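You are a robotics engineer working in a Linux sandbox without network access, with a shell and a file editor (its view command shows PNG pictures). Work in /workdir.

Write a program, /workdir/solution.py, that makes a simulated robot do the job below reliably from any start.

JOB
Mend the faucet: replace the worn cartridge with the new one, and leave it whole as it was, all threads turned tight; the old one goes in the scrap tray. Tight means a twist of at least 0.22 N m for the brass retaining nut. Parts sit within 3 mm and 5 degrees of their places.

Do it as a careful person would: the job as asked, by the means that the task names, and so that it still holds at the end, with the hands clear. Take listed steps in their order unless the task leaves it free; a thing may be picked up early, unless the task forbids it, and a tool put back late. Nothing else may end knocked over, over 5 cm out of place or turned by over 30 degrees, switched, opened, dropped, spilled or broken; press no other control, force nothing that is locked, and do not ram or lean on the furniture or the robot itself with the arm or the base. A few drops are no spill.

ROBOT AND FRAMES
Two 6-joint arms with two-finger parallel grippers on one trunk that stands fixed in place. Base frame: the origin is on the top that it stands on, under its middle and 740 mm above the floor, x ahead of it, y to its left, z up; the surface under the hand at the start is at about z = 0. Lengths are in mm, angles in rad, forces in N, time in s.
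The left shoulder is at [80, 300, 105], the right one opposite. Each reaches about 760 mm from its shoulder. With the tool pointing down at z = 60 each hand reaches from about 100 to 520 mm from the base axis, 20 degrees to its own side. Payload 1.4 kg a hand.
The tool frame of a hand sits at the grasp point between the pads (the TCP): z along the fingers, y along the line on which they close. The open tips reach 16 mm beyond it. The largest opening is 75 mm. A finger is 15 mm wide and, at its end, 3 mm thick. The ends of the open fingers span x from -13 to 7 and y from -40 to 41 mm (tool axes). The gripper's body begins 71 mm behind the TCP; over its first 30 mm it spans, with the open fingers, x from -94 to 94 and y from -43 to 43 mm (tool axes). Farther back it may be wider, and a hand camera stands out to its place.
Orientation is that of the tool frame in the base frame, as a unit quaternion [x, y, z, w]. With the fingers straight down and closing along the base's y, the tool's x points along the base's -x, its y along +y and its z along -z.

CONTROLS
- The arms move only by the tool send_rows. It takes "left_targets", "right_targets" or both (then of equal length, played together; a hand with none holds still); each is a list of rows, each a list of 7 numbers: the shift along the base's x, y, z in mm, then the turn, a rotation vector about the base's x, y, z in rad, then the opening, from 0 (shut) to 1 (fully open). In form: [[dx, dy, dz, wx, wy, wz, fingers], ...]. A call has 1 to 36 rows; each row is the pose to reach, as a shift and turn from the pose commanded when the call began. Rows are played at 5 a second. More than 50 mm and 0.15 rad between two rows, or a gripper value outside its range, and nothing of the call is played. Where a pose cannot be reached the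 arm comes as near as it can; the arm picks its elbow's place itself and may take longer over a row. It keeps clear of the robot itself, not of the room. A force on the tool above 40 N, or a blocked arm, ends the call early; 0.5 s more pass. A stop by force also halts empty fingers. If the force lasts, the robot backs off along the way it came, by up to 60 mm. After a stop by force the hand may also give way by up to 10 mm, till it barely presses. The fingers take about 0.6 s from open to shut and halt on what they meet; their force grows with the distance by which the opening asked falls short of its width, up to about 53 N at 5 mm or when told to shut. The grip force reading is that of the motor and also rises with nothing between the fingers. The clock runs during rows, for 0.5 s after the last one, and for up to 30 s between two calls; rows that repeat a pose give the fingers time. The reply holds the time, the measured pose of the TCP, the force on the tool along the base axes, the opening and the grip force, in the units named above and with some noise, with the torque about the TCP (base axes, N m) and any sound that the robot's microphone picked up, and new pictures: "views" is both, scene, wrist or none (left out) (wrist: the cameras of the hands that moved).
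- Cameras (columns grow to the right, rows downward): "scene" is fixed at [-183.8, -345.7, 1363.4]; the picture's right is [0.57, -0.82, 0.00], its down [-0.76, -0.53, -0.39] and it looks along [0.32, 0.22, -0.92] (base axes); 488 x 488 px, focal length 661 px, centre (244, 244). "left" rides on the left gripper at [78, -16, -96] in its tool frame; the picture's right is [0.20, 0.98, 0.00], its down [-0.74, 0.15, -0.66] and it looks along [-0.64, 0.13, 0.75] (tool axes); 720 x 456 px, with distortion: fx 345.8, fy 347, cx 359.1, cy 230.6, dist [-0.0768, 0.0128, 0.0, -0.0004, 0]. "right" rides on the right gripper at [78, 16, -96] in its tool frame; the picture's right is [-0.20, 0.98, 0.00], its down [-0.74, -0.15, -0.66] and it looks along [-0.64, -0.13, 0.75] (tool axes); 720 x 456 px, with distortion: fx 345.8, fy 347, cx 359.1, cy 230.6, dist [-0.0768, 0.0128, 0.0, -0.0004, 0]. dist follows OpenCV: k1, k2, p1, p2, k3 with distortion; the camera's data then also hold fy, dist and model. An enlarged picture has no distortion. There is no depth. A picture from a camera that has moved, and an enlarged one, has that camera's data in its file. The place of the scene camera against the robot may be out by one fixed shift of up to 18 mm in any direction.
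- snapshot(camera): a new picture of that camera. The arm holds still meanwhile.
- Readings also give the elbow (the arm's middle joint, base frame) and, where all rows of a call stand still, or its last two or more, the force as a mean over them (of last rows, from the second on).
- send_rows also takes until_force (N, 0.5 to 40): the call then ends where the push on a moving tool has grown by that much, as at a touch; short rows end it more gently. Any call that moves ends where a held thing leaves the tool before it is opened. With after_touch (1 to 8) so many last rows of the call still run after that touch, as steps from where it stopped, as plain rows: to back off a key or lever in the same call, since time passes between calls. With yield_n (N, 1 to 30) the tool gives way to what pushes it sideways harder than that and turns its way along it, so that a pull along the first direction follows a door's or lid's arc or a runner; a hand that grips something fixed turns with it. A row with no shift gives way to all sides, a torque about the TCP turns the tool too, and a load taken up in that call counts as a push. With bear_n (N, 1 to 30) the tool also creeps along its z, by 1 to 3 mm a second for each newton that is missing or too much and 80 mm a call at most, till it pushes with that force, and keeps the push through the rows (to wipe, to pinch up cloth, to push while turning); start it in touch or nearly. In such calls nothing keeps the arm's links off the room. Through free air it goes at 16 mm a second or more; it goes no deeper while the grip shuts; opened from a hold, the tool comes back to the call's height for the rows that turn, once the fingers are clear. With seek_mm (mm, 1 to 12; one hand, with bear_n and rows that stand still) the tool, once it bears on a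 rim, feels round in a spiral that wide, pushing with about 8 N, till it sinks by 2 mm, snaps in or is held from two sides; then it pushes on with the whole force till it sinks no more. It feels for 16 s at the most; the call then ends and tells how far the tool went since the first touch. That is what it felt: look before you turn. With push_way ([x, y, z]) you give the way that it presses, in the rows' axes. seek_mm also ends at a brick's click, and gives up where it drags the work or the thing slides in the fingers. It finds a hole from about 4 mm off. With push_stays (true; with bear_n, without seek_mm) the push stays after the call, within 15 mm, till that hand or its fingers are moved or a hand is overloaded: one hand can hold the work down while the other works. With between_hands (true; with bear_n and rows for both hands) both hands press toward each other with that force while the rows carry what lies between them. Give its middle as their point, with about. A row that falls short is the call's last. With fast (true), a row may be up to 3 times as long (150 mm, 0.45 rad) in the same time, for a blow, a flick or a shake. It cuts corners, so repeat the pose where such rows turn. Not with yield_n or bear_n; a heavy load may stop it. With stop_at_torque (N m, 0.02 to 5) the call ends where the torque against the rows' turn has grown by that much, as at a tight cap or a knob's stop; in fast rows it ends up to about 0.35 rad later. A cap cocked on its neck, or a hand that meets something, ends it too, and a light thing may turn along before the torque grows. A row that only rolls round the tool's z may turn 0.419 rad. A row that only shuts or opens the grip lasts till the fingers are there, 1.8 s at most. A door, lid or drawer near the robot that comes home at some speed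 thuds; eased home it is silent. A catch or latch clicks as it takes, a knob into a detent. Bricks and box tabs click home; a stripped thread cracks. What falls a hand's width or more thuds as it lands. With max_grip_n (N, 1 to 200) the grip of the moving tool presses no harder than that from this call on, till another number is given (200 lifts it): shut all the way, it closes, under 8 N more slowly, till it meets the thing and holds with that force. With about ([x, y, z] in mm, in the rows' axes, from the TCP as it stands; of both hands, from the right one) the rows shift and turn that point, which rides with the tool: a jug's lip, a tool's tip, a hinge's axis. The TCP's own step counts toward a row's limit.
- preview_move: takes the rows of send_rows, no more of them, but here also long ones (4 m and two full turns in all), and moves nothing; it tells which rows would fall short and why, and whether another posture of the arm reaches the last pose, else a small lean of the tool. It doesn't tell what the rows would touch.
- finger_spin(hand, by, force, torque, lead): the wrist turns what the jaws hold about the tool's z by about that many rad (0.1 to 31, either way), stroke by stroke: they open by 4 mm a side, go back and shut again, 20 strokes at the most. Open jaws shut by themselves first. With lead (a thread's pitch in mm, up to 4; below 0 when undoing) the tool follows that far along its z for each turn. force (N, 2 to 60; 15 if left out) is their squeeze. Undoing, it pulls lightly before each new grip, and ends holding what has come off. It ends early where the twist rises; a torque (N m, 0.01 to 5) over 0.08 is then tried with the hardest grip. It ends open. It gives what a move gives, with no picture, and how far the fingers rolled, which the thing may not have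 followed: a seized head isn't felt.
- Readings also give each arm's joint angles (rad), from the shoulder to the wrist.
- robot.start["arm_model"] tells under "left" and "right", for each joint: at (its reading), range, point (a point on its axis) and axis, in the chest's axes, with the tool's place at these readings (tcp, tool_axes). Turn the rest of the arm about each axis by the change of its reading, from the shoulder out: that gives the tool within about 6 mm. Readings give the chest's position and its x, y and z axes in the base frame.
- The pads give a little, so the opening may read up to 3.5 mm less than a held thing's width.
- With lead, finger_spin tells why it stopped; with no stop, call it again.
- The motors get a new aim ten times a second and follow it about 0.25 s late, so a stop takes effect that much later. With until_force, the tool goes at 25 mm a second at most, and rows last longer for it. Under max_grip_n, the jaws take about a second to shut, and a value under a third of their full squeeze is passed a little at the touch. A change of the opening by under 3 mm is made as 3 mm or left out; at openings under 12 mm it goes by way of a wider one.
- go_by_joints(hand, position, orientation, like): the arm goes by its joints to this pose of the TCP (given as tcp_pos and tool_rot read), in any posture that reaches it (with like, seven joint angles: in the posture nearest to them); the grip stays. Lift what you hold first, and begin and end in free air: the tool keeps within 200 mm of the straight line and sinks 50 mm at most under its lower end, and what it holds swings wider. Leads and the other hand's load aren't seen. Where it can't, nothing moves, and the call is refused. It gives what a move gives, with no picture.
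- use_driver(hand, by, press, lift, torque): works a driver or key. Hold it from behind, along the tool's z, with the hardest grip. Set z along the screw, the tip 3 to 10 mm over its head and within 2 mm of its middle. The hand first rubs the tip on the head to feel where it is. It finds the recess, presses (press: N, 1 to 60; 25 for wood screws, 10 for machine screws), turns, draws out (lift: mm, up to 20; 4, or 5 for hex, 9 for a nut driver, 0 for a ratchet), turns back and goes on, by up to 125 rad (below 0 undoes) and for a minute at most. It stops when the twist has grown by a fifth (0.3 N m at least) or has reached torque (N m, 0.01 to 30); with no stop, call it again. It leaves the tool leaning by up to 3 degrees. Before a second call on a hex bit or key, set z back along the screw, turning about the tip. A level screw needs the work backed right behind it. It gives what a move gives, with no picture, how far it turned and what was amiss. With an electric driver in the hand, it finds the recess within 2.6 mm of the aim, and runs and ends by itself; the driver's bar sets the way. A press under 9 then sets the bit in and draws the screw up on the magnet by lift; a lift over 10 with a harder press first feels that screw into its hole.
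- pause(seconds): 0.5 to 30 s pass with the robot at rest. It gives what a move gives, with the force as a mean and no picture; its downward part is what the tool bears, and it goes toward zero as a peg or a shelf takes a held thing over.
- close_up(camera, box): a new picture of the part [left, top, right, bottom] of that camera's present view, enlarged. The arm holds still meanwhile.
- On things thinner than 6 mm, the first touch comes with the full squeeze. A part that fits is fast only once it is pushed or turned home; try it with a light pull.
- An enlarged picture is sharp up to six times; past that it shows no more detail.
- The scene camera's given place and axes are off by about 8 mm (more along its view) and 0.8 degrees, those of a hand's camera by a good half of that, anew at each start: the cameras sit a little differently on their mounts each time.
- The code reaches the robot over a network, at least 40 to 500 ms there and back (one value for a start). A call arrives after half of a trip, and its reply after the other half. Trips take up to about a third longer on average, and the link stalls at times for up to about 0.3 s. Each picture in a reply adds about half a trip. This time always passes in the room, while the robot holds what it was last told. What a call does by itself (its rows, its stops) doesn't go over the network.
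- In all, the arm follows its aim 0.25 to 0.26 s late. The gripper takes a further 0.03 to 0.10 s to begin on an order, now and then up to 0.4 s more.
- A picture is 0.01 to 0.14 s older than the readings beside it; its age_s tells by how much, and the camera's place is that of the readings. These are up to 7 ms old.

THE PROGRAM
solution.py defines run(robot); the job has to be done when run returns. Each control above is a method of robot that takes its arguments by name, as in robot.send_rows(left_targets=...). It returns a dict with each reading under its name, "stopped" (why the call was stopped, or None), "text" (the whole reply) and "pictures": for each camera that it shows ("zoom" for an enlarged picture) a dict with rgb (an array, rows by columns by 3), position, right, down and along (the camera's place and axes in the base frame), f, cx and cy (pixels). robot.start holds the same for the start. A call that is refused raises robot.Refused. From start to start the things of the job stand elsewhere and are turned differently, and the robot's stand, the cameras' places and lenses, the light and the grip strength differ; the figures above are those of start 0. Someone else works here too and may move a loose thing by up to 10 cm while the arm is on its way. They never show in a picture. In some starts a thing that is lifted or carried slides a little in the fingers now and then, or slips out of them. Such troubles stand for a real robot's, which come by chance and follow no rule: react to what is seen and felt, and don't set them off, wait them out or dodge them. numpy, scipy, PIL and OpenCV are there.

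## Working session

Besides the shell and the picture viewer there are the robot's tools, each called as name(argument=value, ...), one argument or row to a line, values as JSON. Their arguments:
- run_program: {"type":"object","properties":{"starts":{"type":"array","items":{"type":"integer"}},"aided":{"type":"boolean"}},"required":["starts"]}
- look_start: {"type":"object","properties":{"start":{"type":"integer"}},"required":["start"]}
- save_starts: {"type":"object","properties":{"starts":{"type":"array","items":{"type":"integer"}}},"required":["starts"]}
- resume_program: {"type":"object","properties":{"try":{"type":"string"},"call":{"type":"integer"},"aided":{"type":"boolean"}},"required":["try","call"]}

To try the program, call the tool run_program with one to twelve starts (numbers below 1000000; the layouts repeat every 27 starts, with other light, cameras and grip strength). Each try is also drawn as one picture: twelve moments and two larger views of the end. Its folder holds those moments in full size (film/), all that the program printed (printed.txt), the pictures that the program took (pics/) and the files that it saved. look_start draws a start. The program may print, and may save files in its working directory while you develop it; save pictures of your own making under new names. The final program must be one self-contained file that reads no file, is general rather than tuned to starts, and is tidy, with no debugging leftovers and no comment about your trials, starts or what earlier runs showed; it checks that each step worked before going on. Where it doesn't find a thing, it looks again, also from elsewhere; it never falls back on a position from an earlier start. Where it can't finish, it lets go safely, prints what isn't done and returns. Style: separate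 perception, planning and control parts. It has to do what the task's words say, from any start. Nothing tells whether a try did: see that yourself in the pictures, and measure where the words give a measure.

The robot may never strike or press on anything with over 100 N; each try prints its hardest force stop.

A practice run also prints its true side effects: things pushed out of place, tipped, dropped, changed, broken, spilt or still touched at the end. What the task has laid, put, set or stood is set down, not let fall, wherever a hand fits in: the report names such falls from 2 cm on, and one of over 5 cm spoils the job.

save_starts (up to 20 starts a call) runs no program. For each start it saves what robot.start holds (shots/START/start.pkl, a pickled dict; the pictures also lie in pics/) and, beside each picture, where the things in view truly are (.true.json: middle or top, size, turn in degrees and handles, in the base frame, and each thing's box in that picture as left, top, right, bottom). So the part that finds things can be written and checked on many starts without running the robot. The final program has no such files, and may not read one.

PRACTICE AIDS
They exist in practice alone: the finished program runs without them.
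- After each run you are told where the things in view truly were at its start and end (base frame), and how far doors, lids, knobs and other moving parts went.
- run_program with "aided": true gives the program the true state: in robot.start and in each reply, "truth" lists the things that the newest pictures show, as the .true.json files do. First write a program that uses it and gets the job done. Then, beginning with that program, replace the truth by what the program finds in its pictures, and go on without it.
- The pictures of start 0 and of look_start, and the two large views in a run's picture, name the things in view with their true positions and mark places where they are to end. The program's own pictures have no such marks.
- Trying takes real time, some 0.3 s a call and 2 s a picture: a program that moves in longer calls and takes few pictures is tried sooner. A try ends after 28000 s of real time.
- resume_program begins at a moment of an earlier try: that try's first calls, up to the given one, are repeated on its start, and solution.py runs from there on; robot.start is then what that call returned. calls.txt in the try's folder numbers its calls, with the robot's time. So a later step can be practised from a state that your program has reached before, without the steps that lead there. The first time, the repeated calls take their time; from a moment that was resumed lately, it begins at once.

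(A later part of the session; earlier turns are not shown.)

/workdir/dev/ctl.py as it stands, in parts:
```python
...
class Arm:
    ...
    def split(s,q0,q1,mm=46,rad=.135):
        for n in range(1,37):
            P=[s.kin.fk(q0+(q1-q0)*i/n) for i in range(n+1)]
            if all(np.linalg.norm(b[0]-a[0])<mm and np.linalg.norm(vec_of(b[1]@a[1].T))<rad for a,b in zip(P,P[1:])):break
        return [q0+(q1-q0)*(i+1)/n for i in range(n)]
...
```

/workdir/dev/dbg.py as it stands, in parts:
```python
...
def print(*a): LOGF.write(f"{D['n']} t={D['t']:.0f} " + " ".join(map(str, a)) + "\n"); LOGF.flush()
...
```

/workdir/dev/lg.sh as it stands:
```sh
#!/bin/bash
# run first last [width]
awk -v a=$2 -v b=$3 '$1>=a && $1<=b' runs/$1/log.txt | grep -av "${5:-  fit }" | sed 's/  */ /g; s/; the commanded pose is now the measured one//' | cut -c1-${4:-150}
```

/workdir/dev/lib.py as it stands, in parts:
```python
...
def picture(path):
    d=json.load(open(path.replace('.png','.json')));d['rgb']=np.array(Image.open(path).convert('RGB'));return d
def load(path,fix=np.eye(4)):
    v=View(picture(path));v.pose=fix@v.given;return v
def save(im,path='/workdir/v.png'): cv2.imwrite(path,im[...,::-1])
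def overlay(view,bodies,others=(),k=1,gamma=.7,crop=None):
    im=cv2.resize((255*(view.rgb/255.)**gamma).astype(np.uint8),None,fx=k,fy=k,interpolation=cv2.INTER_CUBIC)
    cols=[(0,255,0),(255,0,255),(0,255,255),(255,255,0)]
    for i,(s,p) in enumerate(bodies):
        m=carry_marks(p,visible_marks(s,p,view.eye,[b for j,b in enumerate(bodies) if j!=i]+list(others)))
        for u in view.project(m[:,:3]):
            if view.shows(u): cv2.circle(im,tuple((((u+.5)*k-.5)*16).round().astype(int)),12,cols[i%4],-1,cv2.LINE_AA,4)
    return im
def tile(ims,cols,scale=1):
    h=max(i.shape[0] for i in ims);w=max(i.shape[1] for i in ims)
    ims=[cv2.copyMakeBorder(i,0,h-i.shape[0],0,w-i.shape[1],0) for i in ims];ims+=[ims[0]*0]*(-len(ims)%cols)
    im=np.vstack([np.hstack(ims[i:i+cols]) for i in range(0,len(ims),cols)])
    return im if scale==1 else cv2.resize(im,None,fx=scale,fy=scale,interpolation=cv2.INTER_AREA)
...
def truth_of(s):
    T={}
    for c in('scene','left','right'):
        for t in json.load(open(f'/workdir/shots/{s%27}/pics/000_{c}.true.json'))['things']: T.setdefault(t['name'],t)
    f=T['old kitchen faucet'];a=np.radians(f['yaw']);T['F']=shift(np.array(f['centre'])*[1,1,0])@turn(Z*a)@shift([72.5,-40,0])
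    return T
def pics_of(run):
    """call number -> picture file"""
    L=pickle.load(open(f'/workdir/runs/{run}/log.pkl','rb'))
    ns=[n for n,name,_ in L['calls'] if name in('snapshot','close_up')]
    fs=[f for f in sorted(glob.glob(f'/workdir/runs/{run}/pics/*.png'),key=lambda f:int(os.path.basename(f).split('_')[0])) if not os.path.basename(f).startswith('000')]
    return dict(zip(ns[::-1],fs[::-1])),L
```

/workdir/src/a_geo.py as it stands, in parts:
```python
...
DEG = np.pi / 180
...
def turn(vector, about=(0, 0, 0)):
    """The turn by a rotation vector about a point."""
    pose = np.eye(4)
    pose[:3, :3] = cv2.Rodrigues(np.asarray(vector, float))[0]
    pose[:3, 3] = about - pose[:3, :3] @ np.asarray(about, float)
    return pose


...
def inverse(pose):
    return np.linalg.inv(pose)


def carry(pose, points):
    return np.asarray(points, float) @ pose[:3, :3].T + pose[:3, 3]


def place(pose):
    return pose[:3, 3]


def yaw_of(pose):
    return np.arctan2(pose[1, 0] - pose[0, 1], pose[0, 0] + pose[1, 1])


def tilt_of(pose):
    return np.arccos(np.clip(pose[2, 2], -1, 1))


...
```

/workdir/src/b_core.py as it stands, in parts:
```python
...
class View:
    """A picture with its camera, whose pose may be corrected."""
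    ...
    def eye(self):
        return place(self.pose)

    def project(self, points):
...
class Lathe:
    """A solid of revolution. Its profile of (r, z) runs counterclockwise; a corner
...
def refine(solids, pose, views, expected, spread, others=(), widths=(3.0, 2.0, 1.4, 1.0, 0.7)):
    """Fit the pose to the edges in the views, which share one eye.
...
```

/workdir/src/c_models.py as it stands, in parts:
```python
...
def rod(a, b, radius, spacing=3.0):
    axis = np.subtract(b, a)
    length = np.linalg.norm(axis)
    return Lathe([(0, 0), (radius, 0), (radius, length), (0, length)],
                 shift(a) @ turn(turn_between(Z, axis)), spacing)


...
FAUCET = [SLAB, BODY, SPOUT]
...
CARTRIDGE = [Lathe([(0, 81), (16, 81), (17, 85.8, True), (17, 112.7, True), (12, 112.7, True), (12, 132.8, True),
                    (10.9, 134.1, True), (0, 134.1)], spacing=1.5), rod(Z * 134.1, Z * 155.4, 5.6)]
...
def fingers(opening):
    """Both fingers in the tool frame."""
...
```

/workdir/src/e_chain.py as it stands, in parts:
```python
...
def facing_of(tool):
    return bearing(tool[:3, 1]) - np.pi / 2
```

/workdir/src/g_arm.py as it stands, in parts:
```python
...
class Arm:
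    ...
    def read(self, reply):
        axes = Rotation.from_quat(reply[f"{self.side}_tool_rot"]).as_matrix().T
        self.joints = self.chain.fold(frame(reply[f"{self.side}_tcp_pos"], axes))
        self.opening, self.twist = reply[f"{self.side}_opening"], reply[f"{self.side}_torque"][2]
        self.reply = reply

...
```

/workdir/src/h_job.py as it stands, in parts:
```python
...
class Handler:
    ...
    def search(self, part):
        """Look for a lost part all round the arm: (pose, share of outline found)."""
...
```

```bash
cd /workdir; bash dev/lg.sh 035_start77 212 275 165 'suspects' | head -75
```

```text
213 t=445 fit FAUCET r8 0.86 [0.3 -0.0 0.1 0.2 0.1 -0.1]
213 t=445 fit CARTRIDGE r10 0.71 [-0.1 -0.1 0.2 0.3 -0.0 -0.0]
213 t=445 see new cartridge True [154.0 -72.5 165.4] tilt 1 T [149.0, -76.0, 156.0] yaw -135.0 tilt 3 z [115.0, 196.0]
214 t=450 settle [-1.2 0.4 4.0 1.0 -0.2 0.2] sag [1.7 -1.1 1.1 2.4 -2.1 0.3]
216 t=450 fit FAUCET r8 0.85 [-0.1 0.1 -0.3 0.1 -0.1 0.1]
216 t=450 fit CARTRIDGE r10 0.72 [-0.0 0.0 -0.1 0.1 -0.0 -0.0]
216 t=450 see new cartridge True [153.5 -71.8 165.0] tilt 1 T [149.0, -75.0, 156.0] yaw -135.0 tilt 3 z [115.0, 196.0]
217 t=455 settle [-0.3 -0.2 4.2 1.1 0.0 -0.1] sag [2.7 -6.0 -3.0 3.9 -3.1 0.5]
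219 t=455 fit FAUCET r8 0.86 [1.0 -0.3 -0.3 0.0 -0.1 -0.1]
219 t=455 fit CARTRIDGE r10 0.72 [-0.0 -0.0 0.1 0.5 -0.1 0.0]
219 t=455 see new cartridge True [154.5 -72.5 165.0] tilt 2 T [149.0, -76.0, 156.0] yaw -135.0 tilt 3 z [115.0, 196.0]
220 t=460 settle [-0.6 0.5 4.7 1.0 0.2 -0.1] sag [2.7 -6.0 -3.0 3.9 -3.1 0.5]
222 t=460 fit FAUCET r8 0.86 [0.5 -0.1 -0.2 0.0 -0.2 -0.1]
222 t=460 fit CARTRIDGE r10 0.71 [0.1 0.1 -0.1 -0.0 0.0 0.0]
222 t=460 see new cartridge True [154.5 -71.8 165.3] tilt 1 T [149.0, -75.0, 156.0] yaw -136.0 tilt 3 z [115.0, 196.0]
223 t=466 settle [-0.7 0.6 4.4 0.8 0.4 0.1] sag [5.1 -8.0 -7.1 5.3 -5.3 1.0]
225 t=466 fit FAUCET r8 0.85 [0.1 0.1 -0.1 0.0 -0.2 0.1]
225 t=466 fit CARTRIDGE r10 0.72 [0.0 0.1 -0.1 0.0 0.1 -0.0]
225 t=466 see new cartridge True [154.2 -71.8 165.2] tilt 1 T [149.0, -75.0, 156.0] yaw -136.0 tilt 3 z [115.0, 196.0]
226 t=470 slide z=142.3 push 0 [-7.2 -15.3 20.9 -0.0 0.7 -0.4] f [-1 -1 20]
227 t=472 slide z=174.8 push 0 [-6.1 -12.7 -6.2 -4.2 2.2 0.0] f [-3 -3 -3]
227 t=472 line_up new cartridge 35 nudge [0.0 0.0 0.0]
229 t=472 fit FAUCET r8 0.84 [-0.5 0.9 0.3 0.2 0.0 0.2]
229 t=472 fit CARTRIDGE r10 0.38 [-0.8 -2.5 1.3 -0.0 4.0 -0.2]
229 t=472 fit CARTRIDGE r30 0.43 [-6.2 0.0 3.9 -12.7 4.9 0.2]
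229 t=472 see new cartridge False [148.2 -86.2 154.6] tilt 5 T [145.0, -86.0, 147.0] yaw -139.0 tilt 21 z [102.0, 192.0]
229 t=472 Trouble: the new cartridge is not to be seen over the faucet.
229 t=472 set_down new cartridge [256 -228 31]
230 t=478 travel right [254 -230 98] [-1.1 -2.0 -5.2 -0.5 1.0 0.0]
232 t=478 fit CARTRIDGE r10 0.37 [6.4 4.9 -3.3 8.6 1.7 -0.3]
232 t=478 fit CARTRIDGE r30 0.41 [7.3 7.9 2.5 9.8 -8.0 0.0]
232 t=478 see new cartridge False [255.0 -229.9 78.9] tilt 1 T [250.0, -232.0, 72.0] yaw -159.0 tilt 25 z [27.0, 118.0]
233 t=482 slide z=67.9 push 0 [-1.5 -1.1 -4.6 -0.5 0.9 -0.1] f [-0 0 0]
234 t=484 slide z=61.9 push 0 [-1.4 -1.5 -0.7 -0.3 0.6 -0.2] f [1 1 3]
235 t=485 slide z=55.9 push 0 [-1.4 -1.4 5.1 -0.4 0.6 0.0] f [-1 -1 12]
238 t=490 slide z=111.2 push 0 [-1.4 -1.0 -4.3 -0.2 0.4 -0.1] f [-0 0 -1]
240 t=490 fit CARTRIDGE r30 0.30 [-15.6 -2.8 -7.4 -2.0 1.1 0.0]
240 t=490 fit CARTRIDGE r30 0.29 [-11.4 -1.6 -10.2 7.9 -10.9 -0.2]
240 t=490 see new cartridge False [254.0 -229.8 47.3] tilt 0 T [214.0, -246.0, 18.0] yaw 118.0 tilt 90 z [-2.0, 37.0]
240 t=490 Trouble: the new cartridge is not where it was.
240 t=490 search right new cartridge
241 t=496 travel right [289 -210 228] [1.8 -2.6 -6.0 -0.4 1.3 -0.3]
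243 t=500 travel right [167 -180 148] [0.3 -2.5 -0.6 -0.6 0.1 -0.4]
246 t=508 travel right [257 -301 148] [1.5 -4.9 -3.6 -0.8 0.8 -0.4]
248 t=508 identify [244, 247] [237 -233 18] 0.59 [220 -250 24] tilt 92 T [214.0, -246.0, 18.0] yaw 118.0 tilt 90 z [-2.0, 37.0]
248 t=508 novelty 0.10
248 t=508 pick right new cartridge lean 90 at [220 -250 24] tilt 92
249 t=522 travel right [241 -238 85] [-1.0 -2.3 -3.3 -0.5 0.6 -0.5]
251 t=522 fit CARTRIDGE r30 0.20 [17.0 28.6 3.0 -1.0 1.6 2.0]
251 t=522 fit CARTRIDGE r30 0.21 [9.0 55.1 -10.4 0.7 5.1 -71.2]
251 t=522 see new cartridge False [219.7 -249.8 24.0] tilt 92 T [166.0, -308.0, 18.0] yaw -27.0 tilt 90 z [-3.0, 38.0]
251 t=522 Trouble: the new cartridge is not where it was.
251 t=522 search right new cartridge
252 t=529 travel right [289 -210 228] [1.1 -2.0 -5.7 -0.4 1.1 -0.1]
254 t=532 travel right [176 -85 226] [-1.9 -2.4 -2.1 -0.3 0.8 0.5]
257 t=538 travel right [189 -506 226] [-5.5 1.8 -6.2 0.7 1.8 -0.5]
259 t=538 identify [255, 258] [184 -289 18] 0.76 [175 -307 20] tilt 88 T [166.0, -308.0, 18.0] yaw -27.0 tilt 90 z [-3.0, 38.0]
259 t=538 novelty 0.10
259 t=538 pick right new cartridge lean 75 at [175 -307 20] tilt 88
260 t=545 ! send_rows right hand out of reach, approached as far as the arm can: row 15 (row 15: the arm would meet the robot's body; short by 16.0 mm and 0.0 rad)
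260 t=545 Trouble: a pose is out of reach.
260 t=545 pick right new cartridge lean 120 at [175 -307 20] tilt 88
263 t=553 travel right [188 -279 78] [0.2 -2.8 -0.2 -1.5 -0.3 -0.0]
265 t=553 fit CARTRIDGE r30 0.57 [-0.2 -4.8 4.1 1.2 -0.6 1.0]
265 t=553 fit CARTRIDGE r30 0.57 [-0.2 -4.8 4.3 1.2 -0.7 1.0]
265 t=553 see new cartridge True [175.1 -311.8 24.5] tilt 89 T [166.0, -308.0, 18.0] yaw -27.0 tilt 90 z [-3.0, 38.0]
268 t=558 fit CARTRIDGE r30 0.55 [0.5 0.2 -2.7 1.2 -0.5 0.4]
268 t=558 fit CARTRIDGE r30 0.56 [0.5 0.5 -2.5 1.8 -0.8 0.2]
268 t=558 see new cartridge True [175.6 -311.6 21.8] tilt 91 T [166.0, -308.0, 18.0] yaw -27.0 tilt 90 z [-3.0, 38.0]
269 t=563 settle [-1.0 -3.5 1.9 -0.7 0.5 -0.1] sag [1.8 -8.0 -5.5 8.0 0.1 0.3]
270 t=567 settle [-0.9 -2.3 1.6 -0.5 0.5 -0.1] sag [-0.5 -8.0 -4.1 8.0 4.2 -0.0]
271 t=570 settle [-1.4 -2.0 1.5 -0.6 0.5 0.1] sag [-2.0 -8.0 -2.6 8.0 6.9 -0.1]
272 t=572 shut 32.6 34.2 49.8
272 t=572 lift_off take new cartridge
273 t=575 slide z=76.2 push 0 [1.8 1.4 -4.2 0.2 -0.2 0.1] f [0 -0 -2]
```

```bash
cd /workdir; bash dev/lg.sh 035_start77 188 213 150 'suspects\|fit ' | head -30; echo; bash dev/lg.sh 035_start67 196 238 150 'suspects\|fit ' | head -70
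```

```text
188 t=401 slide z=113.3 push 0 [-1.7 1.3 -2.1 0.1 0.5 0.0] f [-0 -0 -1]
190 t=401 see worn cartridge True [332.3 220.5 49.0] tilt 9 T [350.0, 204.0, 42.0] yaw -76.0 tilt 10 z [0.0, 84.0]
190 t=401 Done: take the worn cartridge out.
191 t=406 travel left [271 415 215] [-0.6 0.1 -1.5 -0.1 0.7 -0.9]
191 t=406 pick right new cartridge lean 8 at [256 -389 47] tilt 13
192 t=409 travel right [256 -386 111] [0.1 -0.2 1.0 -0.1 -0.3 0.6]
194 t=409 see new cartridge True [259.5 -388.3 48.5] tilt 11 T [247.0, -396.0, 38.0] yaw 161.0 tilt 10 z [-4.0, 80.0]
197 t=413 see new cartridge True [260.0 -387.7 47.3] tilt 11 T [247.0, -396.0, 38.0] yaw 161.0 tilt 10 z [-4.0, 80.0]
198 t=418 settle [2.5 -0.1 -0.5 -0.2 0.0 -0.2] sag [-0.7 4.0 0.1 -4.8 0.2 -0.3]
199 t=422 settle [-1.4 0.3 -0.4 0.0 0.2 -0.0] sag [-0.8 3.8 1.8 -2.9 0.2 -0.2]
200 t=424 shut 22.7 22.7 49.5
200 t=424 lift_off take new cartridge
201 t=426 slide z=105.0 push 0 [1.0 0.1 -0.4 -0.0 -0.1 0.1] f [0 1 -2]
202 t=431 travel right [151 -74 200] [-0.7 -2.7 -0.8 -1.0 0.4 0.1]
202 t=431 line_up new cartridge 52 nudge [0.0 0.0 0.0]
204 t=431 see new cartridge True [151.6 -76.9 185.4] tilt 1 T [147.0, -80.0, 176.0] yaw -135.0 tilt 2 z [136.0, 216.0]
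205 t=436 settle [-0.4 -1.8 -0.7 -0.3 0.1 0.0] sag [-1.3 3.6 4.2 0.2 0.7 -0.3]
207 t=436 see new cartridge True [153.9 -74.5 177.6] tilt 0 T [149.0, -78.0, 168.0] yaw -135.0 tilt 2 z [128.0, 208.0]
208 t=441 settle [-0.8 -0.5 -0.3 -0.0 0.0 0.0] sag [-0.5 3.7 5.2 1.2 0.0 -0.2]
210 t=441 see new cartridge True [153.5 -73.1 177.6] tilt 0 T [149.0, -77.0, 168.0] yaw -135.0 tilt 2 z [128.0, 209.0]
211 t=445 slide z=174.8 push 0 [-0.4 0.0 3.9 0.9 -0.2 -0.1] f [0 1 4]
211 t=445 line_up new cartridge 35 nudge [0.0 0.0 0.0]
213 t=445 see new cartridge True [154.0 -72.5 165.4] tilt 1 T [149.0, -76.0, 156.0] yaw -135.0 tilt 3 z [115.0, 196.0]

197 t=371 see new cartridge True [353.9 -350.1 45.8] tilt 10 T [334.0, -361.0, 38.0] yaw -154.0 tilt 10 z [-4.0, 80.0]
198 t=375 settle [-1.3 0.3 -1.2 -0.1 0.1 0.1] sag [0.2 1.0 2.0 1.0 -0.2 0.1]
199 t=376 shut 22.7 22.8 52.9
199 t=376 lift_off take new cartridge
200 t=379 slide z=102.8 push 0 [-0.2 0.3 -1.5 -0.1 0.3 -0.0] f [0 0 -2]
201 t=382 travel right [186 -153 200] [0.2 0.7 -1.3 -0.6 0.5 0.1]
201 t=382 line_up new cartridge 52 nudge [0.0 0.0 0.0]
203 t=382 see new cartridge True [186.2 -151.5 185.9] tilt 2 T [173.0, -156.0, 176.0] yaw -107.0 tilt 4 z [135.0, 217.0]
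204 t=386 settle [-0.8 -0.4 -1.0 -0.3 0.2 -0.1] sag [0.7 1.8 4.2 2.3 -0.8 0.2]
206 t=386 see new cartridge True [187.6 -152.6 175.9] tilt 0 T [173.0, -157.0, 165.0] yaw -108.0 tilt 1 z [125.0, 205.0]
207 t=389 slide z=173.7 push 0 [-0.5 0.1 5.5 0.7 -0.8 -0.3] f [-0 1 6]
208 t=390 slide z=190.7 push 0 [0.7 -0.4 -1.5 -0.4 0.2 0.0] f [-1 -0 -1]
208 t=390 line_up new cartridge 52 nudge [0.0 0.0 0.0]
210 t=390 see new cartridge True [188.9 -152.9 176.5] tilt 0 T [175.0, -157.0, 166.0] yaw -107.0 tilt 1 z [126.0, 206.0]
211 t=393 slide z=173.9 push 0 [0.1 0.2 5.3 0.7 -0.5 0.1] f [1 0 5]
212 t=394 slide z=190.9 push 0 [-0.1 0.2 -0.9 0.0 -0.4 -0.2] f [-0 -2 -2]
212 t=394 line_up new cartridge 52 nudge [0.9 1.0 0.0]
214 t=394 see new cartridge True [187.7 -152.8 177.1] tilt 0 T [174.0, -157.0, 167.0] yaw -108.0 tilt 2 z [126.0, 207.0]
215 t=397 slide z=173.4 push 0 [-0.4 -0.1 9.5 1.5 -1.4 -0.2] f [-0 -0 10]
216 t=398 slide z=190.4 push 0 [0.1 0.5 -1.2 -0.3 0.2 -0.1] f [-1 -2 -3]
216 t=398 line_up new cartridge 52 nudge [-0.9 -1.0 0.0]
218 t=398 see new cartridge True [189.2 -151.0 176.6] tilt 0 T [175.0, -155.0, 166.0] yaw -107.0 tilt 2 z [126.0, 206.0]
219 t=402 settle [-0.7 0.1 -0.3 -0.0 0.0 -0.1] sag [1.5 2.0 4.9 2.9 -1.8 0.4]
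221 t=402 see new cartridge True [186.4 -153.7 178.0] tilt 0 T [172.0, -158.0, 167.0] yaw -107.0 tilt 2 z [127.0, 208.0]
222 t=405 slide z=173.3 push 0 [-0.2 0.9 5.6 1.0 -1.0 0.0] f [-0 0 6]
223 t=406 slide z=190.3 push 0 [0.8 0.2 -0.3 0.1 -0.1 0.0] f [-2 -0 -2]
223 t=406 line_up new cartridge 52 nudge [-1.0 0.9 0.0]
225 t=406 see new cartridge True [187.9 -153.0 177.2] tilt 0 T [174.0, -157.0, 167.0] yaw -108.0 tilt 2 z [126.0, 207.0]
226 t=410 settle [0.6 0.4 0.5 0.2 -0.4 -0.3] sag [0.9 1.9 3.5 1.3 -1.0 0.3]
228 t=410 see new cartridge True [187.8 -151.4 178.0] tilt 1 T [174.0, -155.0, 168.0] yaw -108.0 tilt 2 z [127.0, 208.0]
229 t=413 slide z=173.3 push 0 [-1.0 -0.1 5.8 0.8 -0.7 0.1] f [1 1 6]
230 t=414 slide z=190.3 push 0 [0.9 0.4 -0.7 -0.3 0.1 0.0] f [-1 -1 -2]
230 t=414 line_up new cartridge 52 nudge [1.0 -0.9 0.0]
232 t=414 see new cartridge True [188.3 -151.5 176.9] tilt 0 T [174.0, -155.0, 166.0] yaw -108.0 tilt 2 z [126.0, 206.0]
233 t=418 settle [0.0 -0.5 -0.0 -0.0 -0.2 -0.3] sag [0.0 1.7 3.5 1.8 0.0 0.0]
235 t=418 see new cartridge True [189.6 -154.3 177.8] tilt 0 T [176.0, -158.0, 167.0] yaw -108.0 tilt 2 z [127.0, 207.0]
236 t=421 slide z=173.7 push 0 [-1.0 0.4 5.7 0.7 -0.7 0.5] f [1 0 6]
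237 t=422 slide z=190.7 push 0 [-0.2 0.0 -1.2 -0.3 0.1 -0.3] f [-1 -1 -2]
237 t=422 Trouble: the new cartridge does not go onto the faucet.
237 t=422 set_down new cartridge [280 -384 31]
238 t=427 travel right [277 -384 97] [-0.6 -0.2 -1.2 0.0 -0.1 0.0]
```

```bash
cd /workdir; cat > dev/t61.py <<'E'
import re,glob,sys,numpy as np
for f in sorted(sum((glob.glob(f'runs/{r}_*/log.txt') for r in sys.argv[1:]),[])):
    out=[];cur=None
    for l in open(f,errors='ignore'):
        m=re.search(r'line_up (\w+)[a-z ]* (\d+) nudge \[(.*?)\]',l)
        if m:
            if cur!=m[1]: out.append(' '+m[1]+':');cur=m[1]
            out.append(m[2]+('n' if np.abs(np.array(m[3].split(),float)).max()>.1 else '')+',')
        elif 'Trouble' in l and cur: out.append('X');cur=None
        elif 'Done' in l: cur=None
    print(f[5:16],''.join(out))
E
python3 dev/t61.py 032 033 034 035
```

```text
032_start29  new:52,X
032_start31  new:52,35, nut:52,29,29,29n,29n, dome:48,22, lever:19,
032_start33 
032_start35  new:52,35, nut:52,29, dome:48,22,
032_start37 
032_start38 
032_start39  new:52,35, nut:52,29, dome:48,22, lever:19,
032_start40 
032_start42  new:52,35, nut:52,29, dome:48,22, lever:19,
032_start43  new:52,35, nut:52,X
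032_start46  new:52,35, nut:52,29, dome:48,22, lever:19,
032_start47  new:52,35, nut:52,29, dome:48,22,22, lever:19,
033_start29  new:52,X nut:52,29,29,29n,29n,29n,29n,X nut:52,29,29,29n,29n,29n,29n,X nut:52,29,29,29n,29n,29n,29n,X nut:52,29,29,29n,29n,29n,29n,X nut:52,29,29,29n,29n,29n,29n,X nut:52,29,29,29n,29n,29n,29n,X nut:52,29,29,29n,29n,29n,29n,X
033_start31  new:52,35, nut:52,29, dome:48,22, lever:19,
033_start33  new:52,35, nut:52,29,29,29n,29n,29n,29n,X nut:52,29,29,29n,29n,29n,29n,X nut:52,29,29,29n,29n,29n,29n,X nut:52,29,29,29n,29n,29n,29n,X nut:52,29,29,29n,29n,29n,29n,X
033_start35 
033_start37  new:52,35, nut:52,29, dome:48,X dome:48,22, lever:19,19,19n,19n,19n,19n,X lever:19,
033_start38  new:52,X nut:52,29, dome:48,22, lever:19,
033_start39  new:52,35, nut:52,X nut:52,29,29,29n,29n, dome:48,22, lever:19,
033_start40  new:52,35, nut:52,29,29,29n,29n, dome:48,22, lever:19,
033_start43  new:52,35, nut:52,29,29, dome:48,22, lever:19,
033_start47  new:52,35, nut:52,29, dome:48,X dome:48,X dome:48,22, lever:19,
033_start57  new:52,35, nut:52,X dome:48,X dome:48,22, lever:19,
033_start61  new:52,35, nut:52,29, dome:48,22,22,22n, lever:19,X lever:19,
034_start44  new:52,35, nut:52,29,29,29n,29n, dome:48,22, lever:19,
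034_start49  new:52,35, nut:52,29,29,29n,29n, dome:48,22, lever:19,
034_start50 
034_start51  new:52,35, nut:52,29,29, dome:48,22, lever:19,
034_start52  new:52,35, nut:52,29, dome:48,22, lever:19,
034_start54  new:52,35, nut:52,29,29,29n,29n, dome:48,22, lever:19,
034_start55  new:52,35, nut:52,X nut:52,29, dome:48,22, lever:19,
034_start56  new:52,35, nut:52,29,29, dome:48,22, lever:19,
034_start58  new:52,35, nut:52,29,29, dome:48,22,22,22n, lever:19,
034_start59  new:52,35, nut:52,29,29, dome:48,22, lever:19,
034_start60  new:52,35, nut:52,29,29,29n,29n, dome:48,22, lever:19,
034_start62  new:52,35, nut:52,29,29,29n,29n, dome:48,22, lever:19,
035_start50  new:52,35,X nut:52,29, dome:48,22, lever:19,
035_start63  new:52,52,52n,52n,35n, nut:52,29, dome:48,22, lever:19,
035_start64  new:52,35, nut:52,29,29,29n,29n, dome:48,22, lever:19,
035_start65  new:52,52,52n,52n,52n,52n,X new:52,35, nut:52,29,29,29n,29n, dome:48,22, lever:19,
035_start66  new:52,35, nut:52,29, dome:48,X dome:48,22, lever:19,
035_start67  new:52,52,52n,52n,52n,52n,X new:52,52,52n,52n,35n, nut:52,29,29,29n,29n, dome:48,22, lever:19,
035_start69  new:52,35, nut:52,29, dome:48,22, lever:19,
035_start72 
035_start75  new:52,35, nut:52,29, dome:48,22, lever:19,
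035_start77  new:52,35,35,X new:52,35, nut:52,29,29,29n,29n, dome:48,22, lever:19,
035_start82  new:52,52,52n,52n,35n, nut:52,29, dome:48,22, lever:19,
035_start87  new:52,35, nut:52,29,29,29n,29n, dome:48,22, lever:19,X lever:19,
```

```bash
cd /workdir; cat > dev/t62.py <<'E'
exec(open('/workdir/dev/lib.py').read())
import sys,re
TN={'NUT':'brass retaining nut','CARTRIDGE':'new cartridge','DOME':'chrome dome'};MID={'NUT':122,'CARTRIDGE':116.5,'DOME':129}
R={}
for f in sorted(sum((glob.glob(f'runs/{r}_*/log.pkl') for r in sys.argv[1:]),[])):
    L=pickle.load(open(f,'rb'));F=L['fits'];n=int(f.split('start')[1].split('/')[0]);T=truth_of(n)
    ax=np.mean([np.array(T[k]['centre'][:2],float) for k in ('chrome dome',)]+[place(T['F'])[:2]],0)
    for a,b in zip(F,F[1:]):
        if 'FAUCET' in a['solids'] and b['solids'] in TN and a['views'][0][0]==b['views'][0][0] and b['reach']==10 and b['truth'] and b['out'][1]>.5:
            t={x['name']:x for x in b['truth']}.get(TN[b['solids']])
            if not t: continue
            Fp,P=a['out'][0],b['out'][0];loc=carry(inverse(Fp)@P,Z*MID[b['solids']]);lift=loc[2]-MID[b['solids']]
            if np.hypot(*loc[:2])>5 or t['tilt']>6: continue
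            est=turn(Z*yaw_of(Fp))[:3,:3]@(loc*(1,1,0));tr=np.r_[np.array(t['centre'][:2])-ax,0];fa=facing_of(b['tool'])
            e=turn(-Z*fa)[:3,:3]@(tr-est)
            R.setdefault((b['solids'],int(lift>42)),{}).setdefault(f[5:16],[]).append([e[0],e[1],t['centre'][2]-loc[2],t['tilt'],tilt_of(inverse(Fp)@P)/DEG,np.arccos(-b['tool'][2,2])/DEG])
for k in sorted(R):
    for grp in ('032','033','034','035'):
        A=np.array([np.mean(v,0) for r,v in R[k].items() if r.startswith(grp)])
        if len(A): print(k,grp,len(A),'true-est fwd,left,up,tiltT,tiltE,lean',A.mean(0),'sd',A.std(0)[:3])
for r,v in R[('CARTRIDGE',1)].items():
    if r>'034': print(r,np.mean(v,0))
E
python3 dev/t62.py 032 033 034 035
```

```text
('CARTRIDGE', 0) 032 7 true-est fwd,left,up,tiltT,tiltE,lean [ 2.05 -0.32 -0.36  1.44  0.49 12.1 ] sd [0.57 0.35 0.23]
('CARTRIDGE', 0) 033 9 true-est fwd,left,up,tiltT,tiltE,lean [ 1.89 -0.19 -0.75  1.59  0.45  7.54] sd [0.38 0.36 0.32]
('CARTRIDGE', 0) 034 11 true-est fwd,left,up,tiltT,tiltE,lean [ 2.13 -0.11 -0.76  1.69  0.47  8.45] sd [0.37 0.28 0.34]
('CARTRIDGE', 0) 035 11 true-est fwd,left,up,tiltT,tiltE,lean [ 2.14 -0.21 -0.55  1.87  0.59  9.87] sd [0.45 0.37 0.54]
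('CARTRIDGE', 1) 032 8 true-est fwd,left,up,tiltT,tiltE,lean [ 2.2  -0.   -0.4   2.19  1.05 12.09] sd [0.6  0.53 0.27]
('CARTRIDGE', 1) 033 11 true-est fwd,left,up,tiltT,tiltE,lean [ 1.8  -0.2  -0.74  2.11  0.72  8.03] sd [0.38 0.38 0.45]
('CARTRIDGE', 1) 034 11 true-est fwd,left,up,tiltT,tiltE,lean [ 1.89 -0.21 -0.6   2.14  0.83  8.73] sd [0.45 0.27 0.37]
('CARTRIDGE', 1) 035 11 true-est fwd,left,up,tiltT,tiltE,lean [ 2.1  -0.18 -0.46  2.07  0.64 10.02] sd [0.47 0.3  0.68]
('DOME', 0) 032 6 true-est fwd,left,up,tiltT,tiltE,lean [-0.84 -0.06  0.82  0.53  0.63  4.13] sd [0.22 0.35 0.39]
('DOME', 0) 033 9 true-est fwd,left,up,tiltT,tiltE,lean [-0.49  0.24  0.62  1.05  0.63  4.5 ] sd [0.28 0.35 0.45]
('DOME', 0) 034 11 true-est fwd,left,up,tiltT,tiltE,lean [-0.5   0.16  0.73  1.08  0.78  4.12] sd [0.39 0.24 0.23]
('DOME', 0) 035 11 true-est fwd,left,up,tiltT,tiltE,lean [-0.26  0.34  0.48  0.99  0.67  6.52] sd [0.31 0.29 0.4 ]
('DOME', 1) 032 6 true-est fwd,left,up,tiltT,tiltE,lean [-0.53 -0.08  0.71  1.92  2.02  5.64] sd [0.26 0.32 0.21]
('DOME', 1) 033 9 true-est fwd,left,up,tiltT,tiltE,lean [-0.36  0.53  0.4   1.27  1.78  5.24] sd [0.16 0.3  0.25]
('DOME', 1) 034 11 true-est fwd,left,up,tiltT,tiltE,lean [-0.43  0.29  0.45  0.9   1.15  5.16] sd [0.36 0.4  0.25]
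('DOME', 1) 035 11 true-est fwd,left,up,tiltT,tiltE,lean [-0.41  0.45  0.65  1.43  1.27  7.27] sd [0.36 0.41 0.45]
('NUT', 0) 032 6 true-est fwd,left,up,tiltT,tiltE,lean [ 0.66 -0.18 -0.35  0.39  0.37  6.67] sd [0.29 0.2  0.25]
('NUT', 0) 033 10 true-est fwd,left,up,tiltT,tiltE,lean [ 0.78 -0.05 -0.83  0.63  0.47  8.35] sd [0.29 0.36 0.24]
('NUT', 0) 034 11 true-est fwd,left,up,tiltT,tiltE,lean [ 0.58  0.01 -0.62  0.73  0.35  7.98] sd [0.33 0.26 0.15]
('NUT', 0) 035 11 true-est fwd,left,up,tiltT,tiltE,lean [ 0.86  0.19 -0.54  0.5   0.42 10.44] sd [0.34 0.31 0.29]
('NUT', 1) 032 7 true-est fwd,left,up,tiltT,tiltE,lean [ 0.45  0.04 -0.41  1.45  1.55  7.83] sd [0.37 0.23 0.13]
('NUT', 1) 033 11 true-est fwd,left,up,tiltT,tiltE,lean [ 0.59 -0.07 -0.78  2.03  1.96  7.81] sd [0.37 0.38 0.25]
('NUT', 1) 034 11 true-est fwd,left,up,tiltT,tiltE,lean [ 0.3   0.04 -0.64  1.51  1.49  8.6 ] sd [0.37 0.4  0.17]
('NUT', 1) 035 11 true-est fwd,left,up,tiltT,tiltE,lean [ 0.54  0.2  -0.46  1.17  1.08 10.36] sd [0.27 0.35 0.43]
034_start44 [ 1.16 -0.83  0.06  2.    0.41  4.14]
034_start49 [ 2.3  -0.07 -1.08  2.75  1.26  5.82]
034_start51 [ 1.6  -0.44 -0.94  2.    1.24  9.  ]
034_start52 [ 1.43  0.13 -1.08  2.33  0.59  4.73]
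034_start54 [ 1.58 -0.02 -0.33  2.5   0.85  9.13]
034_start55 [ 2.28 -0.22 -0.36  1.5   1.06 11.94]
034_start56 [ 2.29 -0.52 -0.77  4.    1.84  9.88]
034_start58 [ 1.34 -0.03 -0.52  1.    0.37  8.34]
034_start59 [ 2.2   0.   -0.11  2.    0.55 12.34]
034_start60 [ 2.1  -0.17 -0.53  1.5   0.48  8.03]
034_start62 [ 2.52 -0.09 -0.91  2.    0.5  12.7 ]
035_start50 [1.38 0.24 1.2  2.5  1.21 9.03]
035_start63 [ 2.88 -0.47 -1.4   1.9   0.27 12.46]
035_start64 [ 1.77  0.18 -0.69  3.    0.6   4.91]
035_start65 [ 2.22 -0.79 -0.39  2.5   0.92  9.31]
035_start66 [ 2.51 -0.22 -0.81  1.5   0.72 12.26]
035_start67 [ 2.02 -0.15 -1.26  2.12  0.53 12.47]
035_start69 [ 1.63 -0.48 -0.46  2.5   0.89  9.08]
035_start75 [ 2.43 -0.29 -0.45  1.75  0.32 12.18]
035_start77 [1.62 0.11 0.18 2.17 0.57 8.92]
035_start82 [ 2.74 -0.16 -0.84  1.88  0.28 12.44]
035_start87 [ 1.95  0.02 -0.13  1.    0.78  7.12]
```

```bash
cd /workdir; rm -f v.png; cat > dev/t63.py <<'E'
exec(open('/workdir/dev/off.py').read())
ims=[]
for run,n in (('035_start67',205),('035_start67',220)):
    P,L=pics_of(run)
    Fs=[f for f in L['fits'] if f['views'][0][0]==n];a,b=Fs[:2]
    v=View(picture(P[n+1]));v.pose=b['views'][1][1]
    t={x['name']:x for x in b['truth']};print(t['new cartridge'],v.size,v.focal)
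    hand=([*fingers(b['opening'])],b['tool'])
    im=overlay(v,[(CARTRIDGE,b['out'][0]),(FAUCET,a['out'][0])],[hand],k=2);raw=overlay(v,[],k=2)
    u=v.project(carry(b['out'][0],Z*95))*2;x0,y0=int(max(u[0]-260,0)),int(max(u[1]-260,0))
    ims+= [raw[y0:y0+520,x0:x0+520],im[y0:y0+520,x0:x0+520]]
save(tile(ims,2))
E
python3 dev/t63.py
```

```text
{'name': 'new cartridge', 'centre': [173.0, -157.0, 165.0], 'size': [34.0, 34.0, 79.0], 'yaw': -108.0, 'tilt': 1, 'foot_top_z': [125.0, 205.0]} [720 456] [481.7 481.7]
{'name': 'new cartridge', 'centre': [172.0, -158.0, 167.0], 'size': [34.0, 34.0, 79.0], 'yaw': -107.0, 'tilt': 2, 'foot_top_z': [127.0, 208.0]} [720 456] [480.1 480.1]
```

View /workdir/v.png

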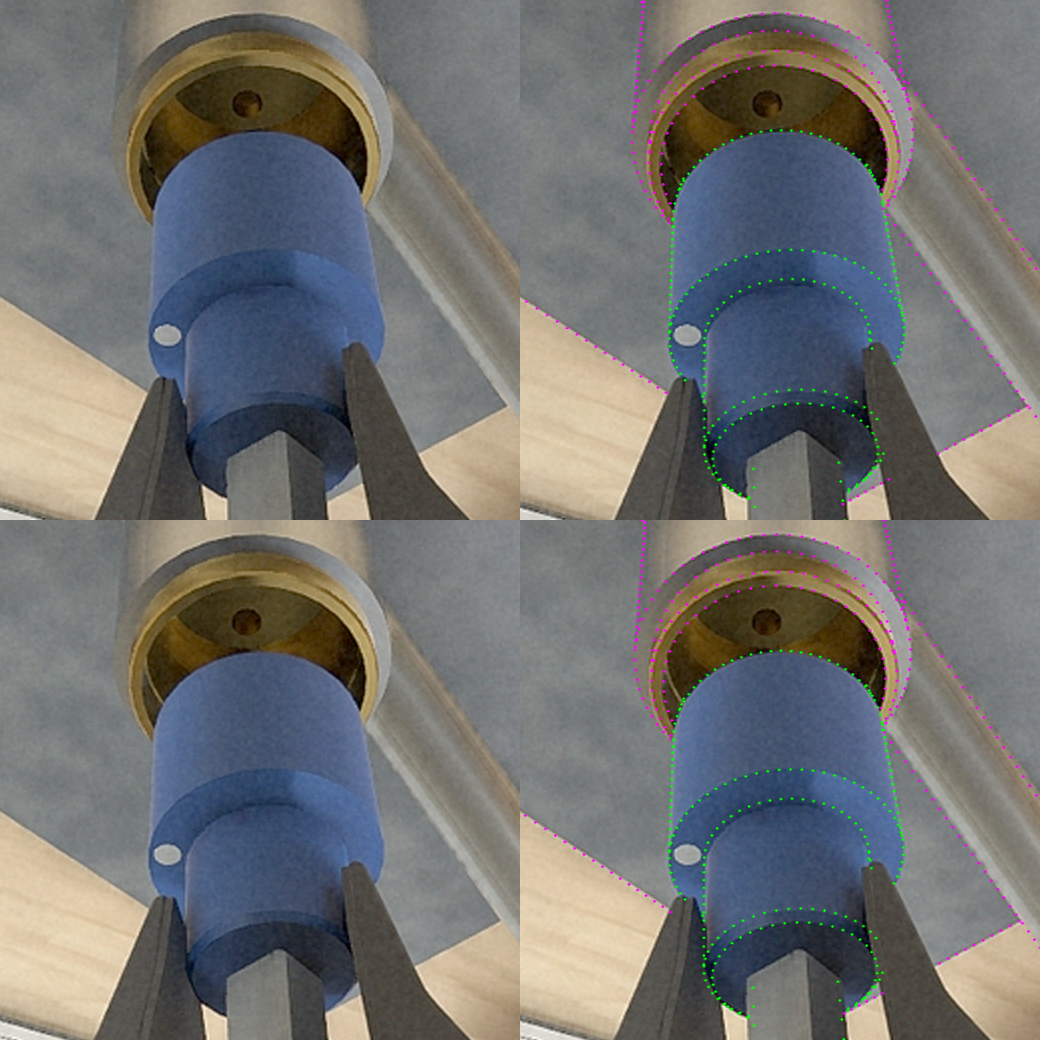

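```bash
cd /workdir; cat > dev/t64.py <<'E'
exec(open('/workdir/dev/off.py').read())
import sys
def views_of(P,f):
    out=[]
    for n,pose in f['views']:
        v=View(picture(P[n]));v.pose=pose;out.append(v)
    return out
def dataset(name,tn,mid,runs,per=2):
    S=[]
    for f in sorted(sum((glob.glob(f'runs/{r}_*/log.pkl') for r in runs),[])):
        run=f.split('/')[1];P,L=pics_of(run);F=L['fits'];T=truth_of(int(run.split('start')[1]));c=[]
        ax=np.mean([np.array(T['chrome dome']['centre'][:2],float),place(T['F'])[:2]],0)
        for a,b in zip(F,F[1:]):
            if 'FAUCET' in a['solids'] and b['solids']==name and a['views'][0][0]==b['views'][0][0] and b['reach']==10 and b['truth'] and b['out'][1]>.5:
                t={x['name']:x for x in b['truth']}.get(tn)
                if not t or t['tilt']>6 or np.hypot(*carry(inverse(a['out'][0])@b['out'][0],Z*mid)[:2])>5: continue
                c.append((a,b,t))
        for a,b,t in ([c[0],c[-1]] if len(c)>1 else c)[:per]:
            Fp=a['out'][0];level=Fp@turn(-Z*yaw_of(Fp))
            S.append(dict(run=run,views=views_of(P,b),pose=b['out'][0],F=Fp,others=[(fingers(b['opening']),b['tool']),(FAUCET,Fp)],true=carry(level,[*(np.array(t['centre'][:2])-ax),t['centre'][2]]),tilt=t['tilt'],fa=facing_of(b['tool'])))
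    return S
def cart(r=17,z0=85.8,z1=112.7,rn=12,z2=132.8,rt=10.9,z3=134.1,stem=5.6):
    return [Lathe([(0,81),(16,81),(r,z0,True),(r,z1,True),(rn,z1,True),(rn,z2,True),(rt,z3,True),(0,z3)],spacing=1.5)]+([rod(Z*z3,Z*155.4,stem)] if stem else [])
def ev(S,solids,mid=116.5):
    R=[]
    for s in S:
        p,sh=refine(solids,s['pose'],s['views'],s['pose'],[5,5,5,.2,.2,.002],s['others'],widths=(2,1.4,1,.7,.7))
        e=turn(-Z*s['fa'])[:3,:3]@(s['true']-carry(p,Z*mid));up=turn(-Z*s['fa'])[:3,:3]@(p[:3,2]-s['F'][:3,2])
        R.append([*e,s['tilt']-np.linalg.norm(up)/DEG,up[0]/DEG,sh])
    return np.array(R)
if __name__=='__main__':
    S=dataset('CARTRIDGE','new cartridge',116.5,['034','035']);print(len(S))
    for k in [{},dict(stem=0),dict(z0=84),dict(z0=83),dict(z0=82),dict(z0=87),dict(z1=112),dict(z1=113.5),dict(rn=11.5),dict(r=16.8),dict(z2=132,z3=133.3),dict(z2=133.7,z3=135)]:
        t=time.time();R=ev(S,cart(**k));print(k,'fwd,left,up,dtilt,tiltfwd,share',R.mean(0),'%.3f'%R[:,5].mean(),'sd',R.std(0)[:4],'%.0fs'%(time.time()-t),flush=True)
E
python3 dev/t64.py
```

```text
44
{} fwd,left,up,dtilt,tiltfwd,share [ 2.1  -0.18 -0.63  1.07 -0.13  0.71] 0.711 sd [0.52 0.39 0.54 0.74] 2s
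{'stem': 0} fwd,left,up,dtilt,tiltfwd,share [ 2.11 -0.19 -0.65  1.08 -0.13  0.69] 0.689 sd [0.5  0.38 0.5  0.75] 2s
{'z0': 84} fwd,left,up,dtilt,tiltfwd,share [ 1.95 -0.16 -0.66  0.68 -0.64  0.69] 0.689 sd [0.62 0.4  0.68 0.73] 2s
{'z0': 83} fwd,left,up,dtilt,tiltfwd,share [ 1.72 -0.12 -0.52  0.5  -0.79  0.67] 0.674 sd [0.83 0.41 0.78 0.82] 2s
{'z0': 82} fwd,left,up,dtilt,tiltfwd,share [ 1.64 -0.12 -0.54  0.3  -1.07  0.66] 0.658 sd [0.97 0.39 0.92 1.02] 2s
{'z0': 87} fwd,left,up,dtilt,tiltfwd,share [ 2.27 -0.2  -0.58  0.87  0.58  0.72] 0.716 sd [0.51 0.39 0.51 1.12] 2s
{'z1': 112} fwd,left,up,dtilt,tiltfwd,share [ 1.67 -0.1  -0.29  1.09  0.03  0.7 ] 0.699 sd [0.47 0.41 0.6  0.84] 2s
{'z1': 113.5} fwd,left,up,dtilt,tiltfwd,share [ 2.15 -0.19 -0.62  0.98 -0.03  0.68] 0.683 sd [0.7  0.4  0.61 0.86] 2s
{'rn': 11.5} fwd,left,up,dtilt,tiltfwd,share [ 2.61 -0.18 -1.32  0.96 -0.73  0.72] 0.723 sd [0.46 0.39 0.51 0.52] 2s
{'r': 16.8} fwd,left,up,dtilt,tiltfwd,share [ 2.7  -0.3  -1.23  1.03 -0.09  0.69] 0.685 sd [0.55 0.39 0.67 0.75] 2s
{'z2': 132, 'z3': 133.3} fwd,left,up,dtilt,tiltfwd,share [ 2.45 -0.25 -1.53  0.94  0.28  0.69] 0.692 sd [0.59 0.39 0.5  0.96] 2s
{'z2': 133.7, 'z3': 135} fwd,left,up,dtilt,tiltfwd,share [ 1.39 -0.06  0.7   1.08 -0.45  0.69] 0.691 sd [0.46 0.41 0.66 0.61] 2s
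```

```bash
cd /workdir; cat > dev/t65.py <<'E'
exec(open('/workdir/dev/t64.py').read().split("if __name__")[0])
def table_set(name,runs,per=1):
    S=[]
    for f in sorted(sum((glob.glob(f'runs/{r}_*/log.pkl') for r in runs),[])):
        run=f.split('/')[1];P,L=pics_of(run)
        c=[b for b in L['fits'] if b['solids']==name and b['spread'][0]==15 and b['reach']==10 and b['out'][1]>.55 and len(b['views'])>1]
        c.sort(key=lambda b:-b['out'][1]);lying=[b for b in c if tilt_of(b['out'][0])>1][:1];c=c[:1]+[b for b in lying if b is not c[0]]
        for b in c[:per]: S.append(dict(views=views_of(P,b),pose=b['out'][0],others=[(fingers(b['opening']),b['tool'])]))
    return S
S=dataset('CARTRIDGE','new cartridge',116.5,['034','035']);S=S[::3]+S[1::6];Tb=table_set('CARTRIDGE',['034','035'],2)[:22];print(len(S),len(Tb),sum(tilt_of(s['pose'])>1 for s in Tb))
def model(x):
    r0,z0,r1,z1,r2,z2,r3,z3,r4,z4=x
    return [Lathe([(0,81),(16,81),(r0,z0,True),(r1,z1,True),(r2,z2,True),(r3,z3,True),(r4,z4,True),(0,z4)],spacing=1.5),rod(Z*z4,Z*155.4,5.6)]
def J(x,show=False):
    m=model(x);R=ev(S,m);sh=np.mean([refine(m,s['pose'],s['views'],s['pose'],[15,15,15,.2,.2,.002],s['others'],widths=(1.4,1,.7))[1] for s in Tb]);M=R.mean(0)
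    j=-(M[5]+sh)/2+.015*(M[0]**2+M[2]**2+(R[:,3]**2).mean()*.7)
    if show: print(np.round(x,2),M,'sd',R.std(0)[:4],'table %.3f J %.4f'%(sh,j),flush=True)
    return j
x=np.array([17,85.8,17,112.7,12,112.7,12,132.8,10.9,134.1]);best=J(x,True);step=np.array([.25,1,.25,.6,.25,.6,.25,.6,.25,.6])
D=[np.eye(10)[i] for i in range(10)]+[np.array(v,float) for v in ([1,0,1,0,0,0,0,0,0,0],[0,0,0,1,0,1,0,0,0,0],[0,0,0,0,1,0,1,0,1,0],[0,0,0,0,0,0,0,1,0,1],[1,0,1,0,1,0,1,0,1,0],[0,1,0,1,0,1,0,1,0,1])]
t0=time.time()
for it in range(8):
    imp=False
    for d in D:
        for sg in (1,-1):
            ok=False
            while (j:=J(x+sg*d*step))<best-1e-4: x,best,ok,imp=x+sg*d*step,j,True,True
            if ok: break
    J(x,True)
    if not imp or it%2: step/=1.6
    if time.time()-t0>480: break
E
timeout 570 python3 dev/t65.py
```

```text
23 22 9
[ 17.   85.8  17.  112.7  12.  112.7  12.  132.8  10.9 134.1] [ 2.2  -0.25 -0.74  1.1   0.04  0.71] sd [0.49 0.38 0.45 0.72] table 0.777 J -0.6428
[ 17.5   84.8   17.5  112.1   11.75 112.7   11.75 132.2   10.9  133.5 ] [ 0.84  0.04 -0.06  0.92 -0.44  0.73] sd [0.36 0.38 0.47 0.56] table 0.783 J -0.7345
[ 17.5   84.8   17.5  112.1   12.   113.3   11.75 132.8   10.9  134.1 ] [ 0.51  0.09  0.57  0.8  -0.9   0.74] sd [0.33 0.39 0.4  0.43] table 0.789 J -0.7471
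[ 17.5   84.18  17.5  112.1   12.16 113.3   11.75 132.8   10.9  134.1 ] [ 0.41  0.09  0.61  0.57 -1.06  0.74] sd [0.32 0.38 0.41 0.49] table 0.796 J -0.7526
[ 17.5   84.18  17.5  112.1   12.16 113.3   11.75 132.8   10.9  134.1 ] [ 0.41  0.09  0.61  0.57 -1.06  0.74] sd [0.32 0.38 0.41 0.49] table 0.796 J -0.7526
[ 17.4   84.18  17.4  112.1   12.06 113.3   11.75 132.8   10.9  134.1 ] [ 0.74  0.04  0.27  0.58 -1.07  0.74] sd [0.34 0.38 0.42 0.51] table 0.801 J -0.7540
[ 17.4   84.18  17.4  112.1   11.96 113.3   11.75 132.8   10.9  134.1 ] [ 0.78  0.04  0.23  0.57 -1.08  0.74] sd [0.34 0.38 0.43 0.51] table 0.801 J -0.7545
[ 17.4   84.18  17.4  112.1   12.02 113.45  11.75 132.8   10.9  134.1 ] [ 0.77  0.04  0.25  0.57 -1.08  0.74] sd [0.34 0.38 0.42 0.51] table 0.801 J -0.7553
[ 17.4   84.18  17.4  112.1   12.02 113.45  11.75 132.8   10.9  134.1 ] [ 0.77  0.04  0.25  0.57 -1.08  0.74] sd [0.34 0.38 0.42 0.51] table 0.801 J -0.7553
```

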